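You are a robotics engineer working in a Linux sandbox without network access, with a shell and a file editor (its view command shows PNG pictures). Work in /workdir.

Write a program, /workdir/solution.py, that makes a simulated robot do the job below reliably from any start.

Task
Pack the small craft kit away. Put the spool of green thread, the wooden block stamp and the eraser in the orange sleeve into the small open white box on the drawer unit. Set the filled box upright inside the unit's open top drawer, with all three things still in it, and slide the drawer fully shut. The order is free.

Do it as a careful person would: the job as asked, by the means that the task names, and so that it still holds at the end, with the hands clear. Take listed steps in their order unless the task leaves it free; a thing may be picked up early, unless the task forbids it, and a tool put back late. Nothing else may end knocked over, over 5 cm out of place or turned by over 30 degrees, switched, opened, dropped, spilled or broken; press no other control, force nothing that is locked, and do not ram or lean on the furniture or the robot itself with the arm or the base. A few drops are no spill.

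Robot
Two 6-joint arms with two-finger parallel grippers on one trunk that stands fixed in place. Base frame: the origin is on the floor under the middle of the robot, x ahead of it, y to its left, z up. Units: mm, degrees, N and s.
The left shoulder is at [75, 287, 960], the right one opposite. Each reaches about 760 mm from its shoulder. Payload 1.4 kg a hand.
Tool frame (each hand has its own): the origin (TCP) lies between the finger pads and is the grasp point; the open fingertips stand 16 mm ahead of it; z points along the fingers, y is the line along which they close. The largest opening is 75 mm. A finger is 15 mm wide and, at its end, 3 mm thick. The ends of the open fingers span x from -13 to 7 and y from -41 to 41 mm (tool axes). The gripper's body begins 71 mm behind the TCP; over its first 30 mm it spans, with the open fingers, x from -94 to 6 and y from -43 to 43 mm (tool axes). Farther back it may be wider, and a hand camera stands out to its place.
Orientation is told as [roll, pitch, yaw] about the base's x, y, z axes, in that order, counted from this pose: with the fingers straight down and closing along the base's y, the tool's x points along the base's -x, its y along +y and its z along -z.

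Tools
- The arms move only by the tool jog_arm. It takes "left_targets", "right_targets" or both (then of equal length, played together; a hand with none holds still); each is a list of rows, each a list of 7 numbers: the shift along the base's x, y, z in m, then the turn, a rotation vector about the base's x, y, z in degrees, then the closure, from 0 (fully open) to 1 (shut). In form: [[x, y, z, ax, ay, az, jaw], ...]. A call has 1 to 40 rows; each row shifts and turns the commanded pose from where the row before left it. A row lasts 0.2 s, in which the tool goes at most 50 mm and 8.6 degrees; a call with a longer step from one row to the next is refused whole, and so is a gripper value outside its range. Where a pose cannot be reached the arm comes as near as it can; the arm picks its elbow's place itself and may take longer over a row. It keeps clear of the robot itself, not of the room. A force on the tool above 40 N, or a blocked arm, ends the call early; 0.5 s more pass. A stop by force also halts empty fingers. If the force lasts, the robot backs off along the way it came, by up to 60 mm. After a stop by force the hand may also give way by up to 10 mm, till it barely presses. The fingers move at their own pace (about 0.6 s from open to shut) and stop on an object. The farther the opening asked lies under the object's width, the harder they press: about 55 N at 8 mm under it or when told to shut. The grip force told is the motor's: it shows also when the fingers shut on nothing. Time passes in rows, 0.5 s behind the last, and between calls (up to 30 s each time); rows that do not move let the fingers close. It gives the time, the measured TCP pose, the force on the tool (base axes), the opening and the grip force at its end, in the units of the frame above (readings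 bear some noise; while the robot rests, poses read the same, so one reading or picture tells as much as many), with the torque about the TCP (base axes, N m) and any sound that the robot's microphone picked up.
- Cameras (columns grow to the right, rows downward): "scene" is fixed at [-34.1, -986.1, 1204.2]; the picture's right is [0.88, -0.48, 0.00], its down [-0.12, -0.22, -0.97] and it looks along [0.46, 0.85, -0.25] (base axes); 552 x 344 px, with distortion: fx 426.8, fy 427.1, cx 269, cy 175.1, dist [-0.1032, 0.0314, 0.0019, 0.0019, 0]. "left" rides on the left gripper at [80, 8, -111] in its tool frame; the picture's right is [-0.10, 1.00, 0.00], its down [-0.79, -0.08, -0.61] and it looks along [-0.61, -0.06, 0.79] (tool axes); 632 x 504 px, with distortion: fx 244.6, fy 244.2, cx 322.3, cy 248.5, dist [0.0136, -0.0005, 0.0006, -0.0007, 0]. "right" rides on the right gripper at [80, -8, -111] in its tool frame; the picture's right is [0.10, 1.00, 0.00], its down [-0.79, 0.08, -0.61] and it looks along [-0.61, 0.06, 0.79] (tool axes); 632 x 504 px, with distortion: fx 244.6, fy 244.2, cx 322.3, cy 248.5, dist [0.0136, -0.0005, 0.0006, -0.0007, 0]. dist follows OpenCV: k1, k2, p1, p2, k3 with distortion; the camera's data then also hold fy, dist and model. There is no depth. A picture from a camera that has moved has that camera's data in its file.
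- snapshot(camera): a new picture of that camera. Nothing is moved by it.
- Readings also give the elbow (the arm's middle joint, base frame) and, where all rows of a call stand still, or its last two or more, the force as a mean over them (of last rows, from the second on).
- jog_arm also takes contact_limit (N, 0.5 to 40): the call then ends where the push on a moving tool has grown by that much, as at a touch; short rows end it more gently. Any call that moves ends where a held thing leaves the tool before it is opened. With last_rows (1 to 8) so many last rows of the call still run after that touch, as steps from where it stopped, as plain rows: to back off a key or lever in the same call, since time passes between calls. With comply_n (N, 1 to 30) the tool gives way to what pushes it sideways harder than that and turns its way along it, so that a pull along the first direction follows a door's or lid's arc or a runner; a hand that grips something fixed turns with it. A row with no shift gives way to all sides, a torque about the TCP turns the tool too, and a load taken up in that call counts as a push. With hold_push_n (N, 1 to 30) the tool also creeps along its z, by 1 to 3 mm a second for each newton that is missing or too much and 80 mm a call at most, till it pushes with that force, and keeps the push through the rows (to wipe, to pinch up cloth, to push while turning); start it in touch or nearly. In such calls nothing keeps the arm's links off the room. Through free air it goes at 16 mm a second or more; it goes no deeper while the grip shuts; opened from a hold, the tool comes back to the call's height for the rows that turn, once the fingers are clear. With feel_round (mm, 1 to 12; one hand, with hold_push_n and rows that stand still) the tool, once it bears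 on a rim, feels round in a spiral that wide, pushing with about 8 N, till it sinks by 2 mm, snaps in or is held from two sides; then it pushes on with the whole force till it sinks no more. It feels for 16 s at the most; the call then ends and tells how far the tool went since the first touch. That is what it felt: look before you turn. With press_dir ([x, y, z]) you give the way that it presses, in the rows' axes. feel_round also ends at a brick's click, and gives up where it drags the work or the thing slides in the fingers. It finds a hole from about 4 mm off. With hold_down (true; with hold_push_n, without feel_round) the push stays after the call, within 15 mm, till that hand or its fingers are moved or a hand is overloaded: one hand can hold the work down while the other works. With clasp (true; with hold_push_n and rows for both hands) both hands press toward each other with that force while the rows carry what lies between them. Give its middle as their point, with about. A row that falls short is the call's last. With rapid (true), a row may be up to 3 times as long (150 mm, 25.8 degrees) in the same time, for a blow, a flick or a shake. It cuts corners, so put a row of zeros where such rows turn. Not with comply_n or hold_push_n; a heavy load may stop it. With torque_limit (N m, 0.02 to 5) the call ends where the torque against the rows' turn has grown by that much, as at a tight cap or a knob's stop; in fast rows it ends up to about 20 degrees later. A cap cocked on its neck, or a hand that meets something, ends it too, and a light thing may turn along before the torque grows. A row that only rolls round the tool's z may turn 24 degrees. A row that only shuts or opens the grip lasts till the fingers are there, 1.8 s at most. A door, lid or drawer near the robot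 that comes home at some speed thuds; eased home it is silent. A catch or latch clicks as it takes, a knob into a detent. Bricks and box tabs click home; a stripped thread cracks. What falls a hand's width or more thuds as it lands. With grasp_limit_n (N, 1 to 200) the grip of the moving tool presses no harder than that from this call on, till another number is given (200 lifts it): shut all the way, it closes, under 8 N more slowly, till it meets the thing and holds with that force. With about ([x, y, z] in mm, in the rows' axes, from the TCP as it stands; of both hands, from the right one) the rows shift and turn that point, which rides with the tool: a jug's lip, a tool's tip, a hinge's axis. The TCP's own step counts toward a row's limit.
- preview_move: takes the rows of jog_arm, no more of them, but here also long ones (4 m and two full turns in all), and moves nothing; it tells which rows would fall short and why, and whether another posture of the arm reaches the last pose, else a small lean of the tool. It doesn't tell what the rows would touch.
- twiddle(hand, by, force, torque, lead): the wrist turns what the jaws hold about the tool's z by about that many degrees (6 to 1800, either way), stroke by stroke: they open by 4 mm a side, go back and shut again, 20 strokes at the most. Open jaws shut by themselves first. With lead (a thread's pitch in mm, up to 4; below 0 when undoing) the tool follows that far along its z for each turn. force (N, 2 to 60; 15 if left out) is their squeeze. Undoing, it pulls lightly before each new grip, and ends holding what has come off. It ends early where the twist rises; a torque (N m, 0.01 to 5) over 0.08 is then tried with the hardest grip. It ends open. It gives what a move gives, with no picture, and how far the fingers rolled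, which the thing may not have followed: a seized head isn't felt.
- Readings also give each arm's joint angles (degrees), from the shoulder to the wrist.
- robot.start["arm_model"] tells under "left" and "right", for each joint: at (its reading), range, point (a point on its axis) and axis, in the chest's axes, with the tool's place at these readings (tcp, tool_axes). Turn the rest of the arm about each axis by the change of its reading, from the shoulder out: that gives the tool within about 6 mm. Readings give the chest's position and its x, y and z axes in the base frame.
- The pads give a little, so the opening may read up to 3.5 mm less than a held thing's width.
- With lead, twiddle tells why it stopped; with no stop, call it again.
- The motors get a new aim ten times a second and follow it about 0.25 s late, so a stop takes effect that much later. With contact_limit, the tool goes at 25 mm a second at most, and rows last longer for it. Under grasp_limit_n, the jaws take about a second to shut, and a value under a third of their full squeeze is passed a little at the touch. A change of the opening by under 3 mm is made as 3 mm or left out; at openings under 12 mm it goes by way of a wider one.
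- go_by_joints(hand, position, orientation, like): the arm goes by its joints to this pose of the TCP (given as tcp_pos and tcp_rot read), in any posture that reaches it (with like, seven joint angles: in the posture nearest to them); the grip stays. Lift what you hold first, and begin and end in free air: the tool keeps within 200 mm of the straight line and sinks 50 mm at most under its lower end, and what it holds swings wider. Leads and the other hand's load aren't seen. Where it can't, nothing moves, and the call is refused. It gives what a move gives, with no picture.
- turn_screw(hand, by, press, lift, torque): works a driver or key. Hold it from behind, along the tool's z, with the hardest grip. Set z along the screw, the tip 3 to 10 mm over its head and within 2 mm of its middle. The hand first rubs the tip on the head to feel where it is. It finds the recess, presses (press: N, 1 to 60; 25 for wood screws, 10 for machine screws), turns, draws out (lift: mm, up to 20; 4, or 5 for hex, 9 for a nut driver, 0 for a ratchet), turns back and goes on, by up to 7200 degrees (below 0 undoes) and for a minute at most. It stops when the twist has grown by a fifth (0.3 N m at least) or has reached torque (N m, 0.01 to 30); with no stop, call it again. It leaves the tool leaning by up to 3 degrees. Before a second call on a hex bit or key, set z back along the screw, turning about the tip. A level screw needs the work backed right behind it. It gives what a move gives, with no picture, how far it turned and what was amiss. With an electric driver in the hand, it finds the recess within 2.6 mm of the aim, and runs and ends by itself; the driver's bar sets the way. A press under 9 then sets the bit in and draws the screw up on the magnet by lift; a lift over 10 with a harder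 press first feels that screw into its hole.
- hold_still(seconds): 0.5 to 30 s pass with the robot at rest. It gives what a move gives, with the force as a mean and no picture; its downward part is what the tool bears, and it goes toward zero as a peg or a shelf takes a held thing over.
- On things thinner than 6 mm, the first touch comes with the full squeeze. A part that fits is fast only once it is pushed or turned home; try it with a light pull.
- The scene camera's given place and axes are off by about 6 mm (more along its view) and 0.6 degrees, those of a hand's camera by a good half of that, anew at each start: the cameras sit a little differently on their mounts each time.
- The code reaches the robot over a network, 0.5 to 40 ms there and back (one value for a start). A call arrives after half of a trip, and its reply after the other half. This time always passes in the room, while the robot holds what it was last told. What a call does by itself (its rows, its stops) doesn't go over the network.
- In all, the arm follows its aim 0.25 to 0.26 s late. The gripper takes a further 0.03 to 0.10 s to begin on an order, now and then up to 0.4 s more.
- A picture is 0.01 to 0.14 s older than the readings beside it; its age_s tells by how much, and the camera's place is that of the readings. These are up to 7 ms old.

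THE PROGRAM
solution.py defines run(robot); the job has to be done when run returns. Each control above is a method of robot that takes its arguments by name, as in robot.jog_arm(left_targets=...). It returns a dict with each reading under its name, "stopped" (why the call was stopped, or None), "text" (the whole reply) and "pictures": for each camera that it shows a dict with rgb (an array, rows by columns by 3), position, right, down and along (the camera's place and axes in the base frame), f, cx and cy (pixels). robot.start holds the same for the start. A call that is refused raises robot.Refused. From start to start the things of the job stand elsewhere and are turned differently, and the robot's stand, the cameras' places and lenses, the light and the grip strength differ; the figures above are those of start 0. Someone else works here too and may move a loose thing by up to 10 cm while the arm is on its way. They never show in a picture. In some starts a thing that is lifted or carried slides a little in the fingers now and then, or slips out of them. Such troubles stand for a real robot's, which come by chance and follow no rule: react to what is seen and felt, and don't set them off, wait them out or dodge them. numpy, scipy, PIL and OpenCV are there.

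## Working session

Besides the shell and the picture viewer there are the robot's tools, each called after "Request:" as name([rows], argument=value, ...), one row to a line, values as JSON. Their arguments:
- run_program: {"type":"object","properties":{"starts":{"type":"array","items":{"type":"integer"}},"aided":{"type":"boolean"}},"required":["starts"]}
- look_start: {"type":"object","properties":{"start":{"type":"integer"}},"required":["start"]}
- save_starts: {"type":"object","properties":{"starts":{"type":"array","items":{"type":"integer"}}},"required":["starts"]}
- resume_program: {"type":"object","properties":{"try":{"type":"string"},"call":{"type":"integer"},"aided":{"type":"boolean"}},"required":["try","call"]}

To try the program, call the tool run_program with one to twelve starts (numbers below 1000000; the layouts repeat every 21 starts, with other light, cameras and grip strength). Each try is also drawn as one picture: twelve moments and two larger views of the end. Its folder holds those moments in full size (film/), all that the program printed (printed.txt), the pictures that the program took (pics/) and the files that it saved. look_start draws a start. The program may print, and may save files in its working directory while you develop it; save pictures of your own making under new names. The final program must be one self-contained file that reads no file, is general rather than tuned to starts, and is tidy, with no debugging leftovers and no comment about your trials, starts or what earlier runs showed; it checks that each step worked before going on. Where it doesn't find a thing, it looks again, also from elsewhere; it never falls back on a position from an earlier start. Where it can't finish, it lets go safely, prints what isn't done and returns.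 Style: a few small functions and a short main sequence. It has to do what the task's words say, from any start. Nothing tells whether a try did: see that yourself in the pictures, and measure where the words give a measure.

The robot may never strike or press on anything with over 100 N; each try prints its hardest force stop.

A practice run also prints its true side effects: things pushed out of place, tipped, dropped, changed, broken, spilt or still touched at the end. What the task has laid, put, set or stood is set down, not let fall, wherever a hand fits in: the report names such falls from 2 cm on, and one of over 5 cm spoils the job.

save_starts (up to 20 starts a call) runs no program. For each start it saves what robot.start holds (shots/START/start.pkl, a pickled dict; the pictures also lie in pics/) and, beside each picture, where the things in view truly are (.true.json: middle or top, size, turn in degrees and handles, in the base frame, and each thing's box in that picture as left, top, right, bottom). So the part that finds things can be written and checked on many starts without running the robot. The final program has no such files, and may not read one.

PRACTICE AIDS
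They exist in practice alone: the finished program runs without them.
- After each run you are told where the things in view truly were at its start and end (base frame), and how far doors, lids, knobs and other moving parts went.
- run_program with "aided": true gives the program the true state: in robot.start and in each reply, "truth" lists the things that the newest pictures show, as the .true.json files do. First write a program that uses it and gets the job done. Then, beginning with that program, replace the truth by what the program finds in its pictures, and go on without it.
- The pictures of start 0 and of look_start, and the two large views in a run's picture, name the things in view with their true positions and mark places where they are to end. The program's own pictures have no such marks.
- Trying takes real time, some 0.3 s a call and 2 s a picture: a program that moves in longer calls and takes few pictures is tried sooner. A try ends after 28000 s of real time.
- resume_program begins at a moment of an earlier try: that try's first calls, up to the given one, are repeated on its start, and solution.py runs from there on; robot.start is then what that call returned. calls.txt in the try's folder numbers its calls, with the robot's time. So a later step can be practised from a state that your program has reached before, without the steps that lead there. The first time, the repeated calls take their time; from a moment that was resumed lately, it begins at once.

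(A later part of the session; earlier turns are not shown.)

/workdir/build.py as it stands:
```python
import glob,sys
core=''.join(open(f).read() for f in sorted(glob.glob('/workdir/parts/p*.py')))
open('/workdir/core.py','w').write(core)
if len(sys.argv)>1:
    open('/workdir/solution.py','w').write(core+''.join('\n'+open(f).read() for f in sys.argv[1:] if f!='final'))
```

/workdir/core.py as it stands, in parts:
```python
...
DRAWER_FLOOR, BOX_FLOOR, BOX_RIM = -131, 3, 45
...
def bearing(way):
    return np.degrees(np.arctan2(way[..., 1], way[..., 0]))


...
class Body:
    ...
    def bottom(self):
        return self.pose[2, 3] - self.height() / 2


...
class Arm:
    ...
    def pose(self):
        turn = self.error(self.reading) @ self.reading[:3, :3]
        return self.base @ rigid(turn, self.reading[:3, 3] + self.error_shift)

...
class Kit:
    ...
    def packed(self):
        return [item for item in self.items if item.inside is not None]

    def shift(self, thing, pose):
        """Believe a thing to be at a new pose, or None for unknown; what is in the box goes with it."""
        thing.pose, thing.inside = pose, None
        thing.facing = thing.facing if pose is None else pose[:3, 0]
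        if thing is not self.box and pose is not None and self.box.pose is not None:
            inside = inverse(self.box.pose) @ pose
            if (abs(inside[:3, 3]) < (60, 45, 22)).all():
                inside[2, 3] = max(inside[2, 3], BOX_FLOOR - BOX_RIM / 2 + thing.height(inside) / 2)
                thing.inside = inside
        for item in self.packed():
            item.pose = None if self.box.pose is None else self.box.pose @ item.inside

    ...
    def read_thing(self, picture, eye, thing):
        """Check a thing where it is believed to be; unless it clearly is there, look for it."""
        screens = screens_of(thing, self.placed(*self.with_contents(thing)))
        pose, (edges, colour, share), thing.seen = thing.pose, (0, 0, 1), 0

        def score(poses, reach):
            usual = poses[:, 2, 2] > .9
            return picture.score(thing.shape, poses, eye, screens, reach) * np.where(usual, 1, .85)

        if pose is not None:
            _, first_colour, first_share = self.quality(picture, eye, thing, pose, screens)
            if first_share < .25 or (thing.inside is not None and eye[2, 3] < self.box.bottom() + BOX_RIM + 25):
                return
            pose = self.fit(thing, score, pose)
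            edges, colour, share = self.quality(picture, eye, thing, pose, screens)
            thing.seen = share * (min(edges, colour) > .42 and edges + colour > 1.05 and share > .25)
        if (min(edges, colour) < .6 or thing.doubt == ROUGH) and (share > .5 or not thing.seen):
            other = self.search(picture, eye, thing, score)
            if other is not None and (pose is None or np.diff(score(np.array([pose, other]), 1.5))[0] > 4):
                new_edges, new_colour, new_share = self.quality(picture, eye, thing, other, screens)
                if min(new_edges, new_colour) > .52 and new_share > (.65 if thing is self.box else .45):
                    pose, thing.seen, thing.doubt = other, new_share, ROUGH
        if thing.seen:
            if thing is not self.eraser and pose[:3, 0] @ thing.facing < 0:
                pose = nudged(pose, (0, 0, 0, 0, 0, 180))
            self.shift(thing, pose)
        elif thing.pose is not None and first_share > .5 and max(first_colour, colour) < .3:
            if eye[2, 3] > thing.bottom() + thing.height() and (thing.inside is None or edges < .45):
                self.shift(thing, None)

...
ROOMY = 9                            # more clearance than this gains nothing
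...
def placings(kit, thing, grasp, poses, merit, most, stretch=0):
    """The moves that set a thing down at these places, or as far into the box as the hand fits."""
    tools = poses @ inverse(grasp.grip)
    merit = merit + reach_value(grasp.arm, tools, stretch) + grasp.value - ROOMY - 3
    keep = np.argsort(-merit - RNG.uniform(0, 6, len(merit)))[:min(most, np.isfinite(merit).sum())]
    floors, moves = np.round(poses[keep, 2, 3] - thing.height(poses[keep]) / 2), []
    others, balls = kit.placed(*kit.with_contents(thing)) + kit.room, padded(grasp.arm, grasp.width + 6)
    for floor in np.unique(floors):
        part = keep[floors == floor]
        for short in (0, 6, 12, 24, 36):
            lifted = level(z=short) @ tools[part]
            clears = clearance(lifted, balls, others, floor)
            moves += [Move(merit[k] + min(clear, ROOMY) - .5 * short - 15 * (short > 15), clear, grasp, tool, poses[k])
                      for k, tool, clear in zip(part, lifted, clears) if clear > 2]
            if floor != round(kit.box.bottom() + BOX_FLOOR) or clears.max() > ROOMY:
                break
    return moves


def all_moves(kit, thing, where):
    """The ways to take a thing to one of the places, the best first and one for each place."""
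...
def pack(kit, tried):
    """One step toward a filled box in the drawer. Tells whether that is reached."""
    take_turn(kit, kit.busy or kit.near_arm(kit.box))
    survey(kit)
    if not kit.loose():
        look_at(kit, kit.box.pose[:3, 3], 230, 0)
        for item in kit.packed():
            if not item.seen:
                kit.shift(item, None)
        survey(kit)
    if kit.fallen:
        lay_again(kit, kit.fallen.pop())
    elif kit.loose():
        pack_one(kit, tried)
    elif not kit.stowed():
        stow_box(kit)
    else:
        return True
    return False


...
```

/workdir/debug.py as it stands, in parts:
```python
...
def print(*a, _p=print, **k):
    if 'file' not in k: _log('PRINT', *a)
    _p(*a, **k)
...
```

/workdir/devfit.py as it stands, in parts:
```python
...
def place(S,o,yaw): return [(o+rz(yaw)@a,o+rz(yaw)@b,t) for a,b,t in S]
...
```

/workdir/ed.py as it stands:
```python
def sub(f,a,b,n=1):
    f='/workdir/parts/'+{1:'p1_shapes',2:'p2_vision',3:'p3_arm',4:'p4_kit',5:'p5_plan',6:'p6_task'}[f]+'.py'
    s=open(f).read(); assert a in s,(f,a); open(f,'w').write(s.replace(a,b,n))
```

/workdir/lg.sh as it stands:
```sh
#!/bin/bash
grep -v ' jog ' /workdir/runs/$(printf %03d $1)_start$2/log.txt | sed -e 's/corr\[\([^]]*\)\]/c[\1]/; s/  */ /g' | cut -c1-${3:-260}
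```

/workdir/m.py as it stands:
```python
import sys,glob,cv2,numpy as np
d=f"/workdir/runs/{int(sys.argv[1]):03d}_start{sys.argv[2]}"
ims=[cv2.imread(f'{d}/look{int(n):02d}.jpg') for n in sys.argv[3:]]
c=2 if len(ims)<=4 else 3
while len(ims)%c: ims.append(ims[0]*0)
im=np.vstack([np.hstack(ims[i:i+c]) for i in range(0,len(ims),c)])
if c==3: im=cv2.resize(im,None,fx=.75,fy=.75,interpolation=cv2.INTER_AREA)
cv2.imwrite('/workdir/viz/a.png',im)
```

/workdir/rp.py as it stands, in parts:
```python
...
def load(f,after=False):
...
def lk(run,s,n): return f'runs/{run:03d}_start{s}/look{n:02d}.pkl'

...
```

```bash
cd /workdir && cat rp.py; python m.py 33 322 32 34 35 39; cp viz/a.png viz/b.png; python m.py 33 316 33 34 35 37
```

```text
from dv import *
class R: pass
def load(f,after=False):
    d=pickle.load(open(f,'rb')); st=d['after' if after else 'state']
    r=R(); r.start=start(0); r.snapshot=lambda camera:{'pictures':{camera:d['data']}}
    k=Kit(r); base=st['base']; k.arms=[Arm(r,n,base) for n in('left','right')]
    k.room=[Body("robot", Shape(1, [(-200, -430, 0), (164, 430, 922)]), base),Body("desk and wall", Shape(1, [(-300, -900, -780), (600, -215, -15)],[(-300, -900, -780), (600, -275, 120)],[(-400, 400, -780), (600, 900, 900)]), np.eye(4))]
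    for n,p in st['bodies'].items(): getattr(k,n).pose=p
    for b in k.things:
        if 'extra' in st: b.doubt,b.inside=st['extra'][b.name]
        else: k.shift(b,b.pose); b.doubt=2.5
    for a in k.arms:
        a.__dict__.update(st['arms'][a.name])
        if 'sighted' in st['arms'][a.name]: a.sighted_at=level(z=100)@a.reading if a.sighted else None
        if a.load: a.load=getattr(k,a.load)
    for a in k.arms: a.rest=lambda:None
    arm=[a for a in k.arms if a.name==d['arm']][0]; k.busy=arm
    if not after and arm.mount is None: pass
    return k,arm,d
def tpose(d,n):
    t=d['truth'].get(NAMES[n])
    return None if not t or d['U'] is None else inverse(d['U'])@level(*t['centre'],t['yaw'])
def lk(run,s,n): return f'runs/{run:03d}_start{s}/look{n:02d}.pkl'

def beliefs(k,d):
    out=[]
    for b in k.things:
        s=b.name[:3]+('+' if b.seen else '-')
        if hasattr(b,'report'): s+='[%.0f %.0f %.0f]'%tuple(np.array(b.report)*10); del b.report
        T=tpose(d,b.name)
        if b.pose is None: s+='None'
        elif T is not None: s+='e(%.0f,%.0f,%.0f y%.0f%s)'%(*(b.pose-T)[:3,3],0 if b is k.spool else (yaw_of(b.pose)-yaw_of(T)+90)%180-90,'' if b.pose[2,2]>.99 else ' L%.0f'%np.degrees(np.arccos(b.pose[2,2])))
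        out.append(s)
    return ' '.join(out)
def replay(f,draw=False):
    k,arm,d=load(f); before=arm.pose; t=time.time(); pic=k.look(arm)
    print(f[5:-4],'%.1fs'%(time.time()-t),np.round(step_between(before,arm.pose),1),beliefs(k,d),'dr%.0f'%k.drawer.pose[0,3],flush=True)
    return show(pic,arm.pose@arm.mount,k.placed())[::-1,::-1] if draw else None
if __name__=='__main__':
    import sys
    ims=[replay(lk(int(sys.argv[1]),sys.argv[2],int(n)),True) for n in sys.argv[3:]]
    c=2 if len(ims)<=4 else 3
    while len(ims)%c: ims.append(ims[0]*0)
    im=np.vstack([np.hstack(ims[i:i+c]) for i in range(0,len(ims),c)])
    cv2.imwrite('viz/a.png',im if c==2 else cv2.resize(im,None,fx=.75,fy=.75,interpolation=cv2.INTER_AREA))
```

View /workdir/viz/b.png

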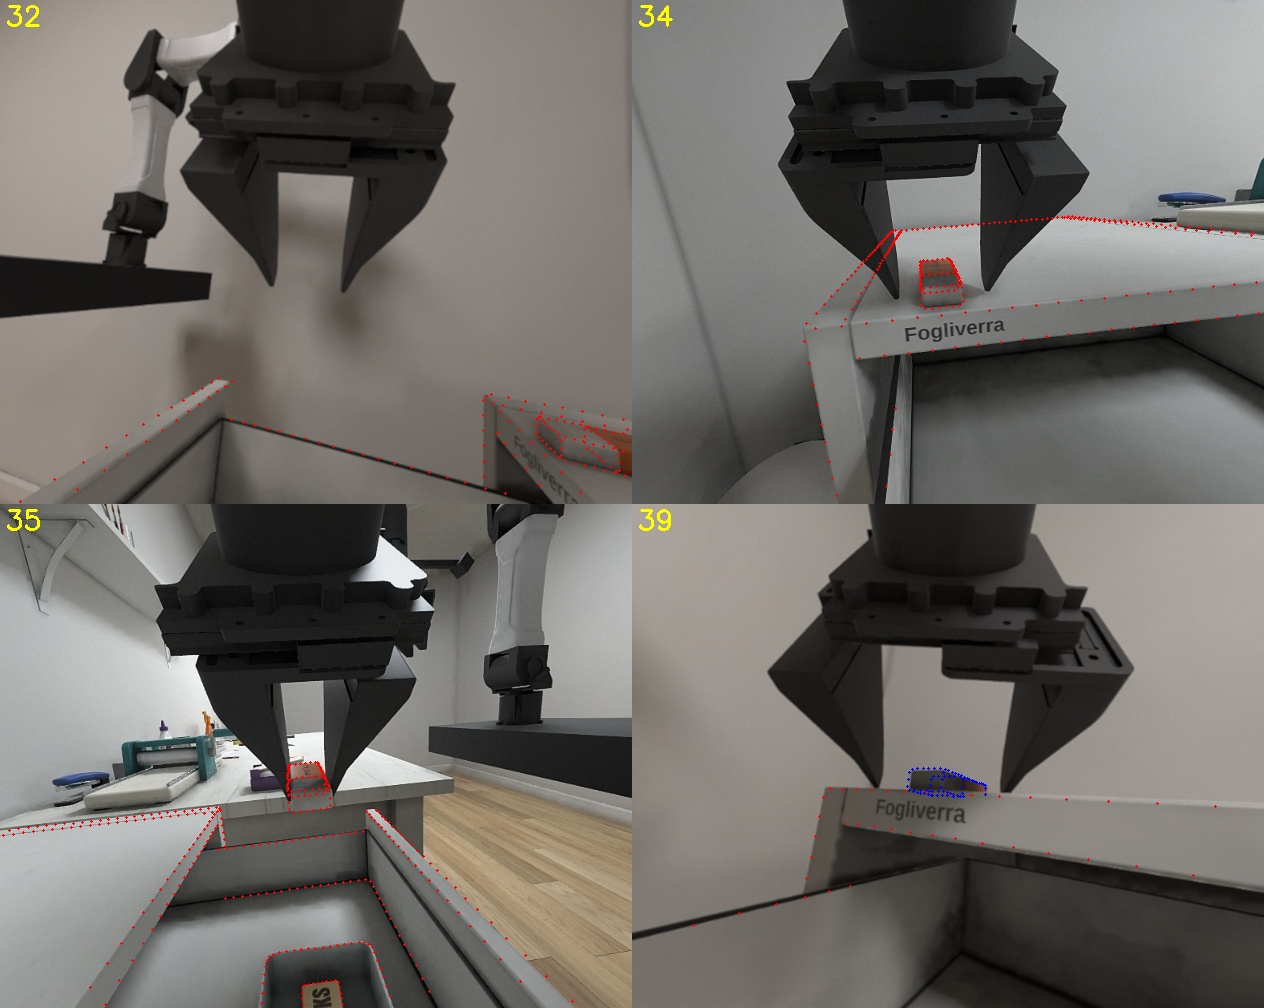

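View /workdir/viz/a.png

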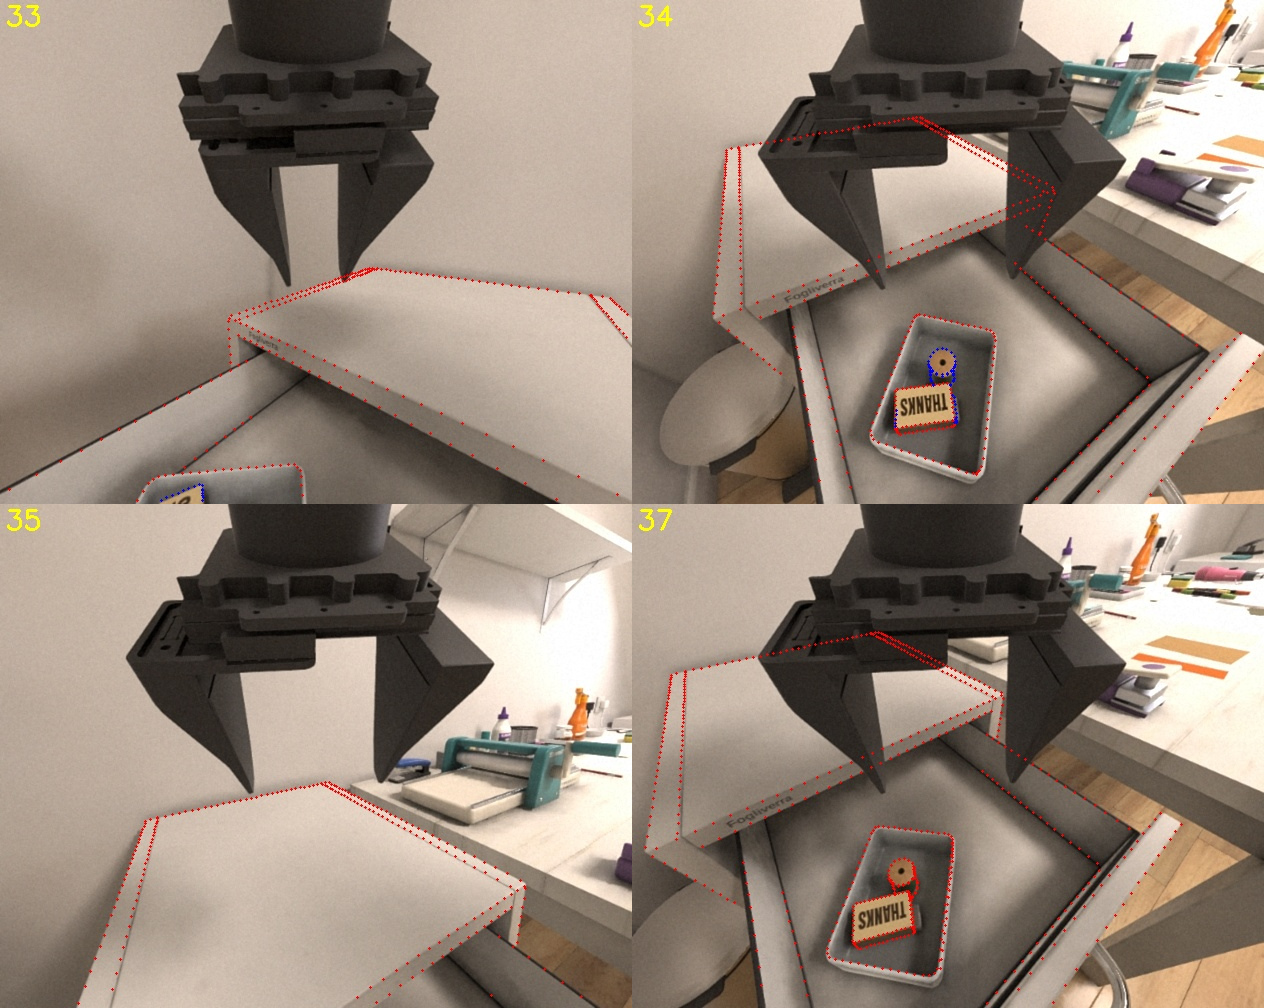

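```bash
cd /workdir && ./lg.sh 33 316 330 | grep -E 'LOOK (33|34|36|37|38) ' ; ./lg.sh 33 331 330 | grep -E 'LOOK (33|34|35) '; ./lg.sh 33 321 330 | grep -E 'LOOK (25|26|27) '; cat > /tmp/nr.py <<'E'
import sys; sys.path.insert(0,'/workdir')
from rp import *
k,arm,d=load(lk(33,322,32),True)
for b in k.things: print(b.name,np.round(b.pose[:3,3]),round(bearing(b.pose[:3,0])))
def tl(T): return f'({T[0,3]:.0f},{T[1,3]:.0f},{T[2,3]:.0f} t{np.degrees(np.arccos(np.clip(-T[2,2],-1,1))):.0f} h{bearing(T[:3,2]-T[:3,0]):.0f})'
for where in in_box,nearer:
  for m in all_moves(k,k.eraser,where)[:6]: print(m.grasp.arm.name,tl(m.grasp.tool),'g%.0f'%m.grasp.value,tl(m.tool),'v%.0f c%.0f'%(m.value,m.clear),np.round(m.place[:3,3]),'short %.0f'%(m.tool@m.grasp.grip-m.place)[2,3])
E
python /tmp/nr.py
```

```text
[ 323| 403] LOOK 33 l (-60,-4,106 t44 h44) c[ 1.8 2.6 0.9 0.1 -0.5 -0.3] box+[8 7 3](-109,52,-109 y134)e(-0,1,0 y0) sta-[5 4 2](-119,79,-103 y65)e(-1,2,-1 y-1) era-[0 -1 0](-119,77,-122 y63)e(-0,3,-1 y-2) spo-[0 -1 0](-97,43,-107 y148)e(-1,0,-1 y0) dr-240
[ 334| 411] LOOK 34 l (-104,44,74 t8 h-26) c[-3.7 -1.3 1.4 0.2 1.5 0.6] box+[9 8 8](-106,52,-109 y135)e(3,1,0 y1) sta+[9 9 10](-118,77,-103 y66)e(0,0,-1 y-0) era-[4 3 2](-116,76,-122 y64)e(3,2,-1 y-1) spo-[7 2 8](-93,43,-107 y149)e(3,-0,-1 y0) dr-240
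[ 344| 422] LOOK 36 l (-91,53,86 t11 h-23) c[ 2.8 5.8 6.3 0.9 -0.4 1.5] box+[9 8 8](-106,51,-109 y135)e(3,0,0 y1) sta+[8 9 10](-118,77,-103 y66)e(0,0,-1 y0) era- spo-[8 2 8] dr-239
[ 348| 429] LOOK 37 l (-132,10,80 t10 h-32) c[-1.4 0.6 -1.9 0.3 -0.2 -0.2] box+[8 7 8](-105,52,-109 y135)e(4,1,0 y1) sta+[8 9 10](-117,78,-103 y66)e(1,1,-1 y-0) era- spo+[7 6 9](-95,43,-107 y69)e(1,0,-1 y0) dr-239
[ 354| 434] LOOK 38 l (-108,50,77 t20 h-27) c[-1.1 -2.8 -0.5 -0.6 0.2 -0.6] box+[9 8 7](-105,51,-109 y135)e(4,0,0 y1) sta+[8 10 10](-117,77,-103 y66)e(1,0,-1 y-0) era-[4 1 8] spo+[7 6 8](-94,43,-107 y67)e(2,-0,-1 y0) dr-239
[ 356| 373] LOOK 33 l (-103,-16,84 t15 h-122) c[-1.8 -0.3 0.1 0.3 -0. 0.1] box+[8 7 8](-110,-8,-109 y44)e(-1,4,0 y-0) sta+[7 10 10](-108,-31,-103 y60)e(-0,1,-1 y-1) era+[6 6 5](-105,-30,-122 y30)e(-0,1,-1 y1) spo+[7 9 10](-100,22,-107 y74)e(-0,2,-1 y0) dr-241
[ 364| 379] LOOK 34 l (-96,-20,81 t11 h-38) c[-0.3 -1.3 0.4 -0.3 0.2 -0.6] box+[8 7 9](-109,-8,-109 y44)e(-0,4,0 y-0) sta+[8 10 10](-108,-31,-103 y60)e(0,1,-1 y-1) era-[5 4 6](-104,-30,-122 y30)e(1,1,-1 y1) spo+[7 9 10](-100,22,-107 y75)e(0,2,-1 y0) dr-241
[ 370| 383] LOOK 35 l (14,53,172 t40 h-25) c[-0.4 0.9 -0.2 -0. -0.6 -0.6] box-[0 -1 0](-109,-8,-109 y44)e(-0,4,0 y-0) sta-[0 -1 0](-108,-31,-103 y60)e(0,1,-1 y-1) era- spo-[0 -1 0](-100,22,-107 y75)e(0,2,-1 y0) dr-241
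[ 220| 273] LOOK 25 l (72,56,85 t29 h-120) c[-1. -1.1 -1.1 -0.2 0.1 -0.1] box+[9 8 8](72,34,22 y151)e(1,2,0 y1) sta+[8 9 7](73,47,28 y152)e(1,1,-1 y2) era-[2 1 1](74,51,9 y151)e(-4,5,-1 y2) spo+[7 5 5](68,10,24 y151)e(2,-0,-1 y0) dr-243
[ 230| 280] LOOK 26 l (82,23,138 t11 h-31) c[-1.4 -3.9 -0.6 -1.8 -1.2 -0.9] box+[9 8 8](72,35,22 y150)e(1,4,0 y0) sta+[7 10 10](73,48,28 y150)e(1,1,-1 y-0) era-[1 -0 2](74,53,9 y150)e(-4,7,-1 y1) spo+[8 8 10](68,12,24 y150)e(2,1,-1 y0) dr-243
[ 236| 288] LOOK 27 l (20,60,177 t41 h-32) c[-2.6 -0.4 0.1 -1.3 0.7 -1.6] box+[9 8 7](73,34,22 y150)e(2,3,0 y-0) sta+[8 10 10](73,48,28 y149)e(1,1,-1 y-1) era-[5 2 7] spo+[8 9 10](68,12,24 y150)e(2,1,-1 y0) dr-243
box [-123.   47. -109.] 88
stamp [-124.   29. -115.] -92
eraser [ 38. 131.   6.] 178
spool [-134.   83. -107.] 28
left (16,132,16 t40 h-2) g-1 (-123,50,-85 t40 h-92) v-10 c3 [-124.   29.  -95.] short 0
left (16,132,16 t40 h-2) g-1 (-117,50,-85 t40 h-92) v-18 c3 [-118.   29.  -95.] short 0
left (16,132,16 t40 h-2) g-1 (-111,50,-85 t40 h-92) v-20 c3 [-112.   29.  -95.] short 0
left (16,132,16 t40 h-2) g-1 (-117,55,-85 t40 h-77) v-20 c3 [-112.   35.  -95.] short 0
right (16,129,14 t65 h26) g-9 (-128,11,-87 t65 h78) v-20 c2 [-124.   33.  -95.] short 0
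left (16,132,16 t40 h-2) g-1 (-111,56,-85 t40 h-92) v-21 c2 [-112.   35.  -95.] short 0
left (32,132,16 t45 h-2) g-0 (35,155,16 t45 h-30) v-11 c10 [ 40. 152.   6.] short -0
left (32,132,16 t45 h-2) g-0 (34,152,16 t45 h-0) v-11 c10 [ 40. 152.   6.] short -0
left (32,132,16 t45 h-2) g-0 (35,133,16 t45 h-30) v-12 c10 [ 40. 130.   6.] short -0
left (32,132,16 t45 h-2) g-0 (34,130,16 t45 h-0) v-12 c10 [ 40. 130.   6.] short -0
left (32,132,16 t45 h-2) g-0 (35,111,16 t45 h-30) v-12 c10 [ 40. 109.   6.] short -0
left (32,132,16 t50 h-2) g-1 (35,90,16 t50 h-30) v-13 c11 [40. 87.  6.] short 0
```

```bash
cd /workdir && python - <<'E'
from ed import sub
sub(5,"""            if floor != round(kit.box.bottom() + BOX_FLOOR) or clears.max() > ROOMY:
""","""            if thing is kit.box or not 1 < floor - kit.box.bottom() < BOX_RIM or clears.max() > ROOMY:
""")
sub(4,"""    def shift(self, thing, pose):""","""    def covered(self, item):
        \"\"\"Whether an item lies in the box with another one on top of it.\"\"\"
        offsets = [(other.inside - item.inside)[:3, 3] for other in self.packed() if item.inside is not None]
        return any(z > 12 and np.hypot(x, y) < 20 for x, y, z in offsets)

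    def shift(self, thing, pose):""")
sub(4,"""            if first_share < .25 or (thing.inside is not None and eye[2, 3] < self.box.bottom() + BOX_RIM + 25):
                return
""","""            behind_wall = thing.inside is not None and eye[2, 3] < self.box.bottom() + BOX_RIM + 25
            if first_share < .25 or behind_wall or self.covered(thing):
                return
""")
sub(4,"""            thing.seen = share * (min(edges, colour) > .42 and edges + colour > 1.05 and share > .25)
""","""            in_shade = thing.inside is not None and edges > .65 and share > .5
            thing.seen = share * (min(edges, colour) > .42 and edges + colour > 1.05 and share > .25 or in_shade)
""")
sub(6,"""            if not item.seen:
                kit.shift(item, None)""","""            if not (item.seen or kit.covered(item)):
                kit.shift(item, None)""")
E
python build.py debug.py && python /tmp/nr.py && python rp.py 33 316 34 && python rp.py 33 331 34 && python rp.py 33 321 26
```

```text
box [-123.   47. -109.] 88
stamp [-124.   29. -115.] -92
eraser [ 38. 131.   6.] 178
spool [-134.   83. -107.] 28
left (16,132,16 t40 h-2) g-1 (-123,50,-85 t40 h-92) v-10 c3 [-124.   29.  -95.] short 0
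left (16,132,16 t40 h-2) g-1 (-123,46,-79 t40 h-92) v-11 c4 [-124.   25.  -95.] short 6
left (16,132,16 t40 h-2) g-1 (-119,54,-79 t40 h-102) v-16 c2 [-124.   33.  -95.] short 6
left (16,132,16 t40 h-2) g-1 (-130,53,-79 t40 h-72) v-16 c3 [-124.   33.  -95.] short 6
left (16,132,16 t40 h-2) g-1 (-117,50,-85 t40 h-92) v-18 c3 [-118.   29.  -95.] short 0
left (16,132,16 t40 h-2) g-1 (-111,56,-79 t40 h-92) v-19 c7 [-112.   35.  -95.] short 6
left (32,132,16 t45 h-2) g-0 (35,155,16 t45 h-30) v-11 c10 [ 40. 152.   6.] short -0
left (32,132,16 t45 h-2) g-0 (34,152,16 t45 h-0) v-11 c10 [ 40. 152.   6.] short -0
left (32,132,16 t45 h-2) g-0 (35,133,16 t45 h-30) v-12 c10 [ 40. 130.   6.] short -0
left (32,132,16 t45 h-2) g-0 (34,130,16 t45 h-0) v-12 c10 [ 40. 130.   6.] short -0
left (32,132,16 t45 h-2) g-0 (35,111,16 t45 h-30) v-12 c10 [ 40. 109.   6.] short -0
left (32,132,16 t50 h-2) g-1 (35,90,16 t50 h-30) v-13 c11 [40. 87.  6.] short 0
033_start316/look34 2.0s [-3.7 -1.2  1.3  0.2  1.5  0.6] box+e(3,1,0 y1) sta+e(0,0,-1 y-0) era-e(3,2,-1 y-1) spo+e(1,-0,-1 y0) dr-239
033_start331/look34 1.0s [-0.3 -1.2  0.4 -0.3  0.2 -0.7] box+e(-0,4,0 y-0) sta+e(0,1,-1 y-1) era-e(1,1,-1 y1) spo+e(0,2,-1 y0) dr-241
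033_start321/look26 1.2s [-1.4 -3.8 -0.6 -1.8 -1.2 -1. ] box+e(1,4,0 y0) sta+e(1,1,-1 y-0) era-e(-4,7,-1 y1) spo+e(2,1,-1 y0) dr-243
```

```bash
cd /workdir && time python mc.py - 1 6
```

```text
- 126 {'n': 646, 'drag': 30, 'tight': 19, 'poor': 60, 'd12': 4, 'drop': 0, 'fail': 0, 'first': 26} bad []
real	9m14.538s
user	18m5.168s
sys	0m5.448s
```

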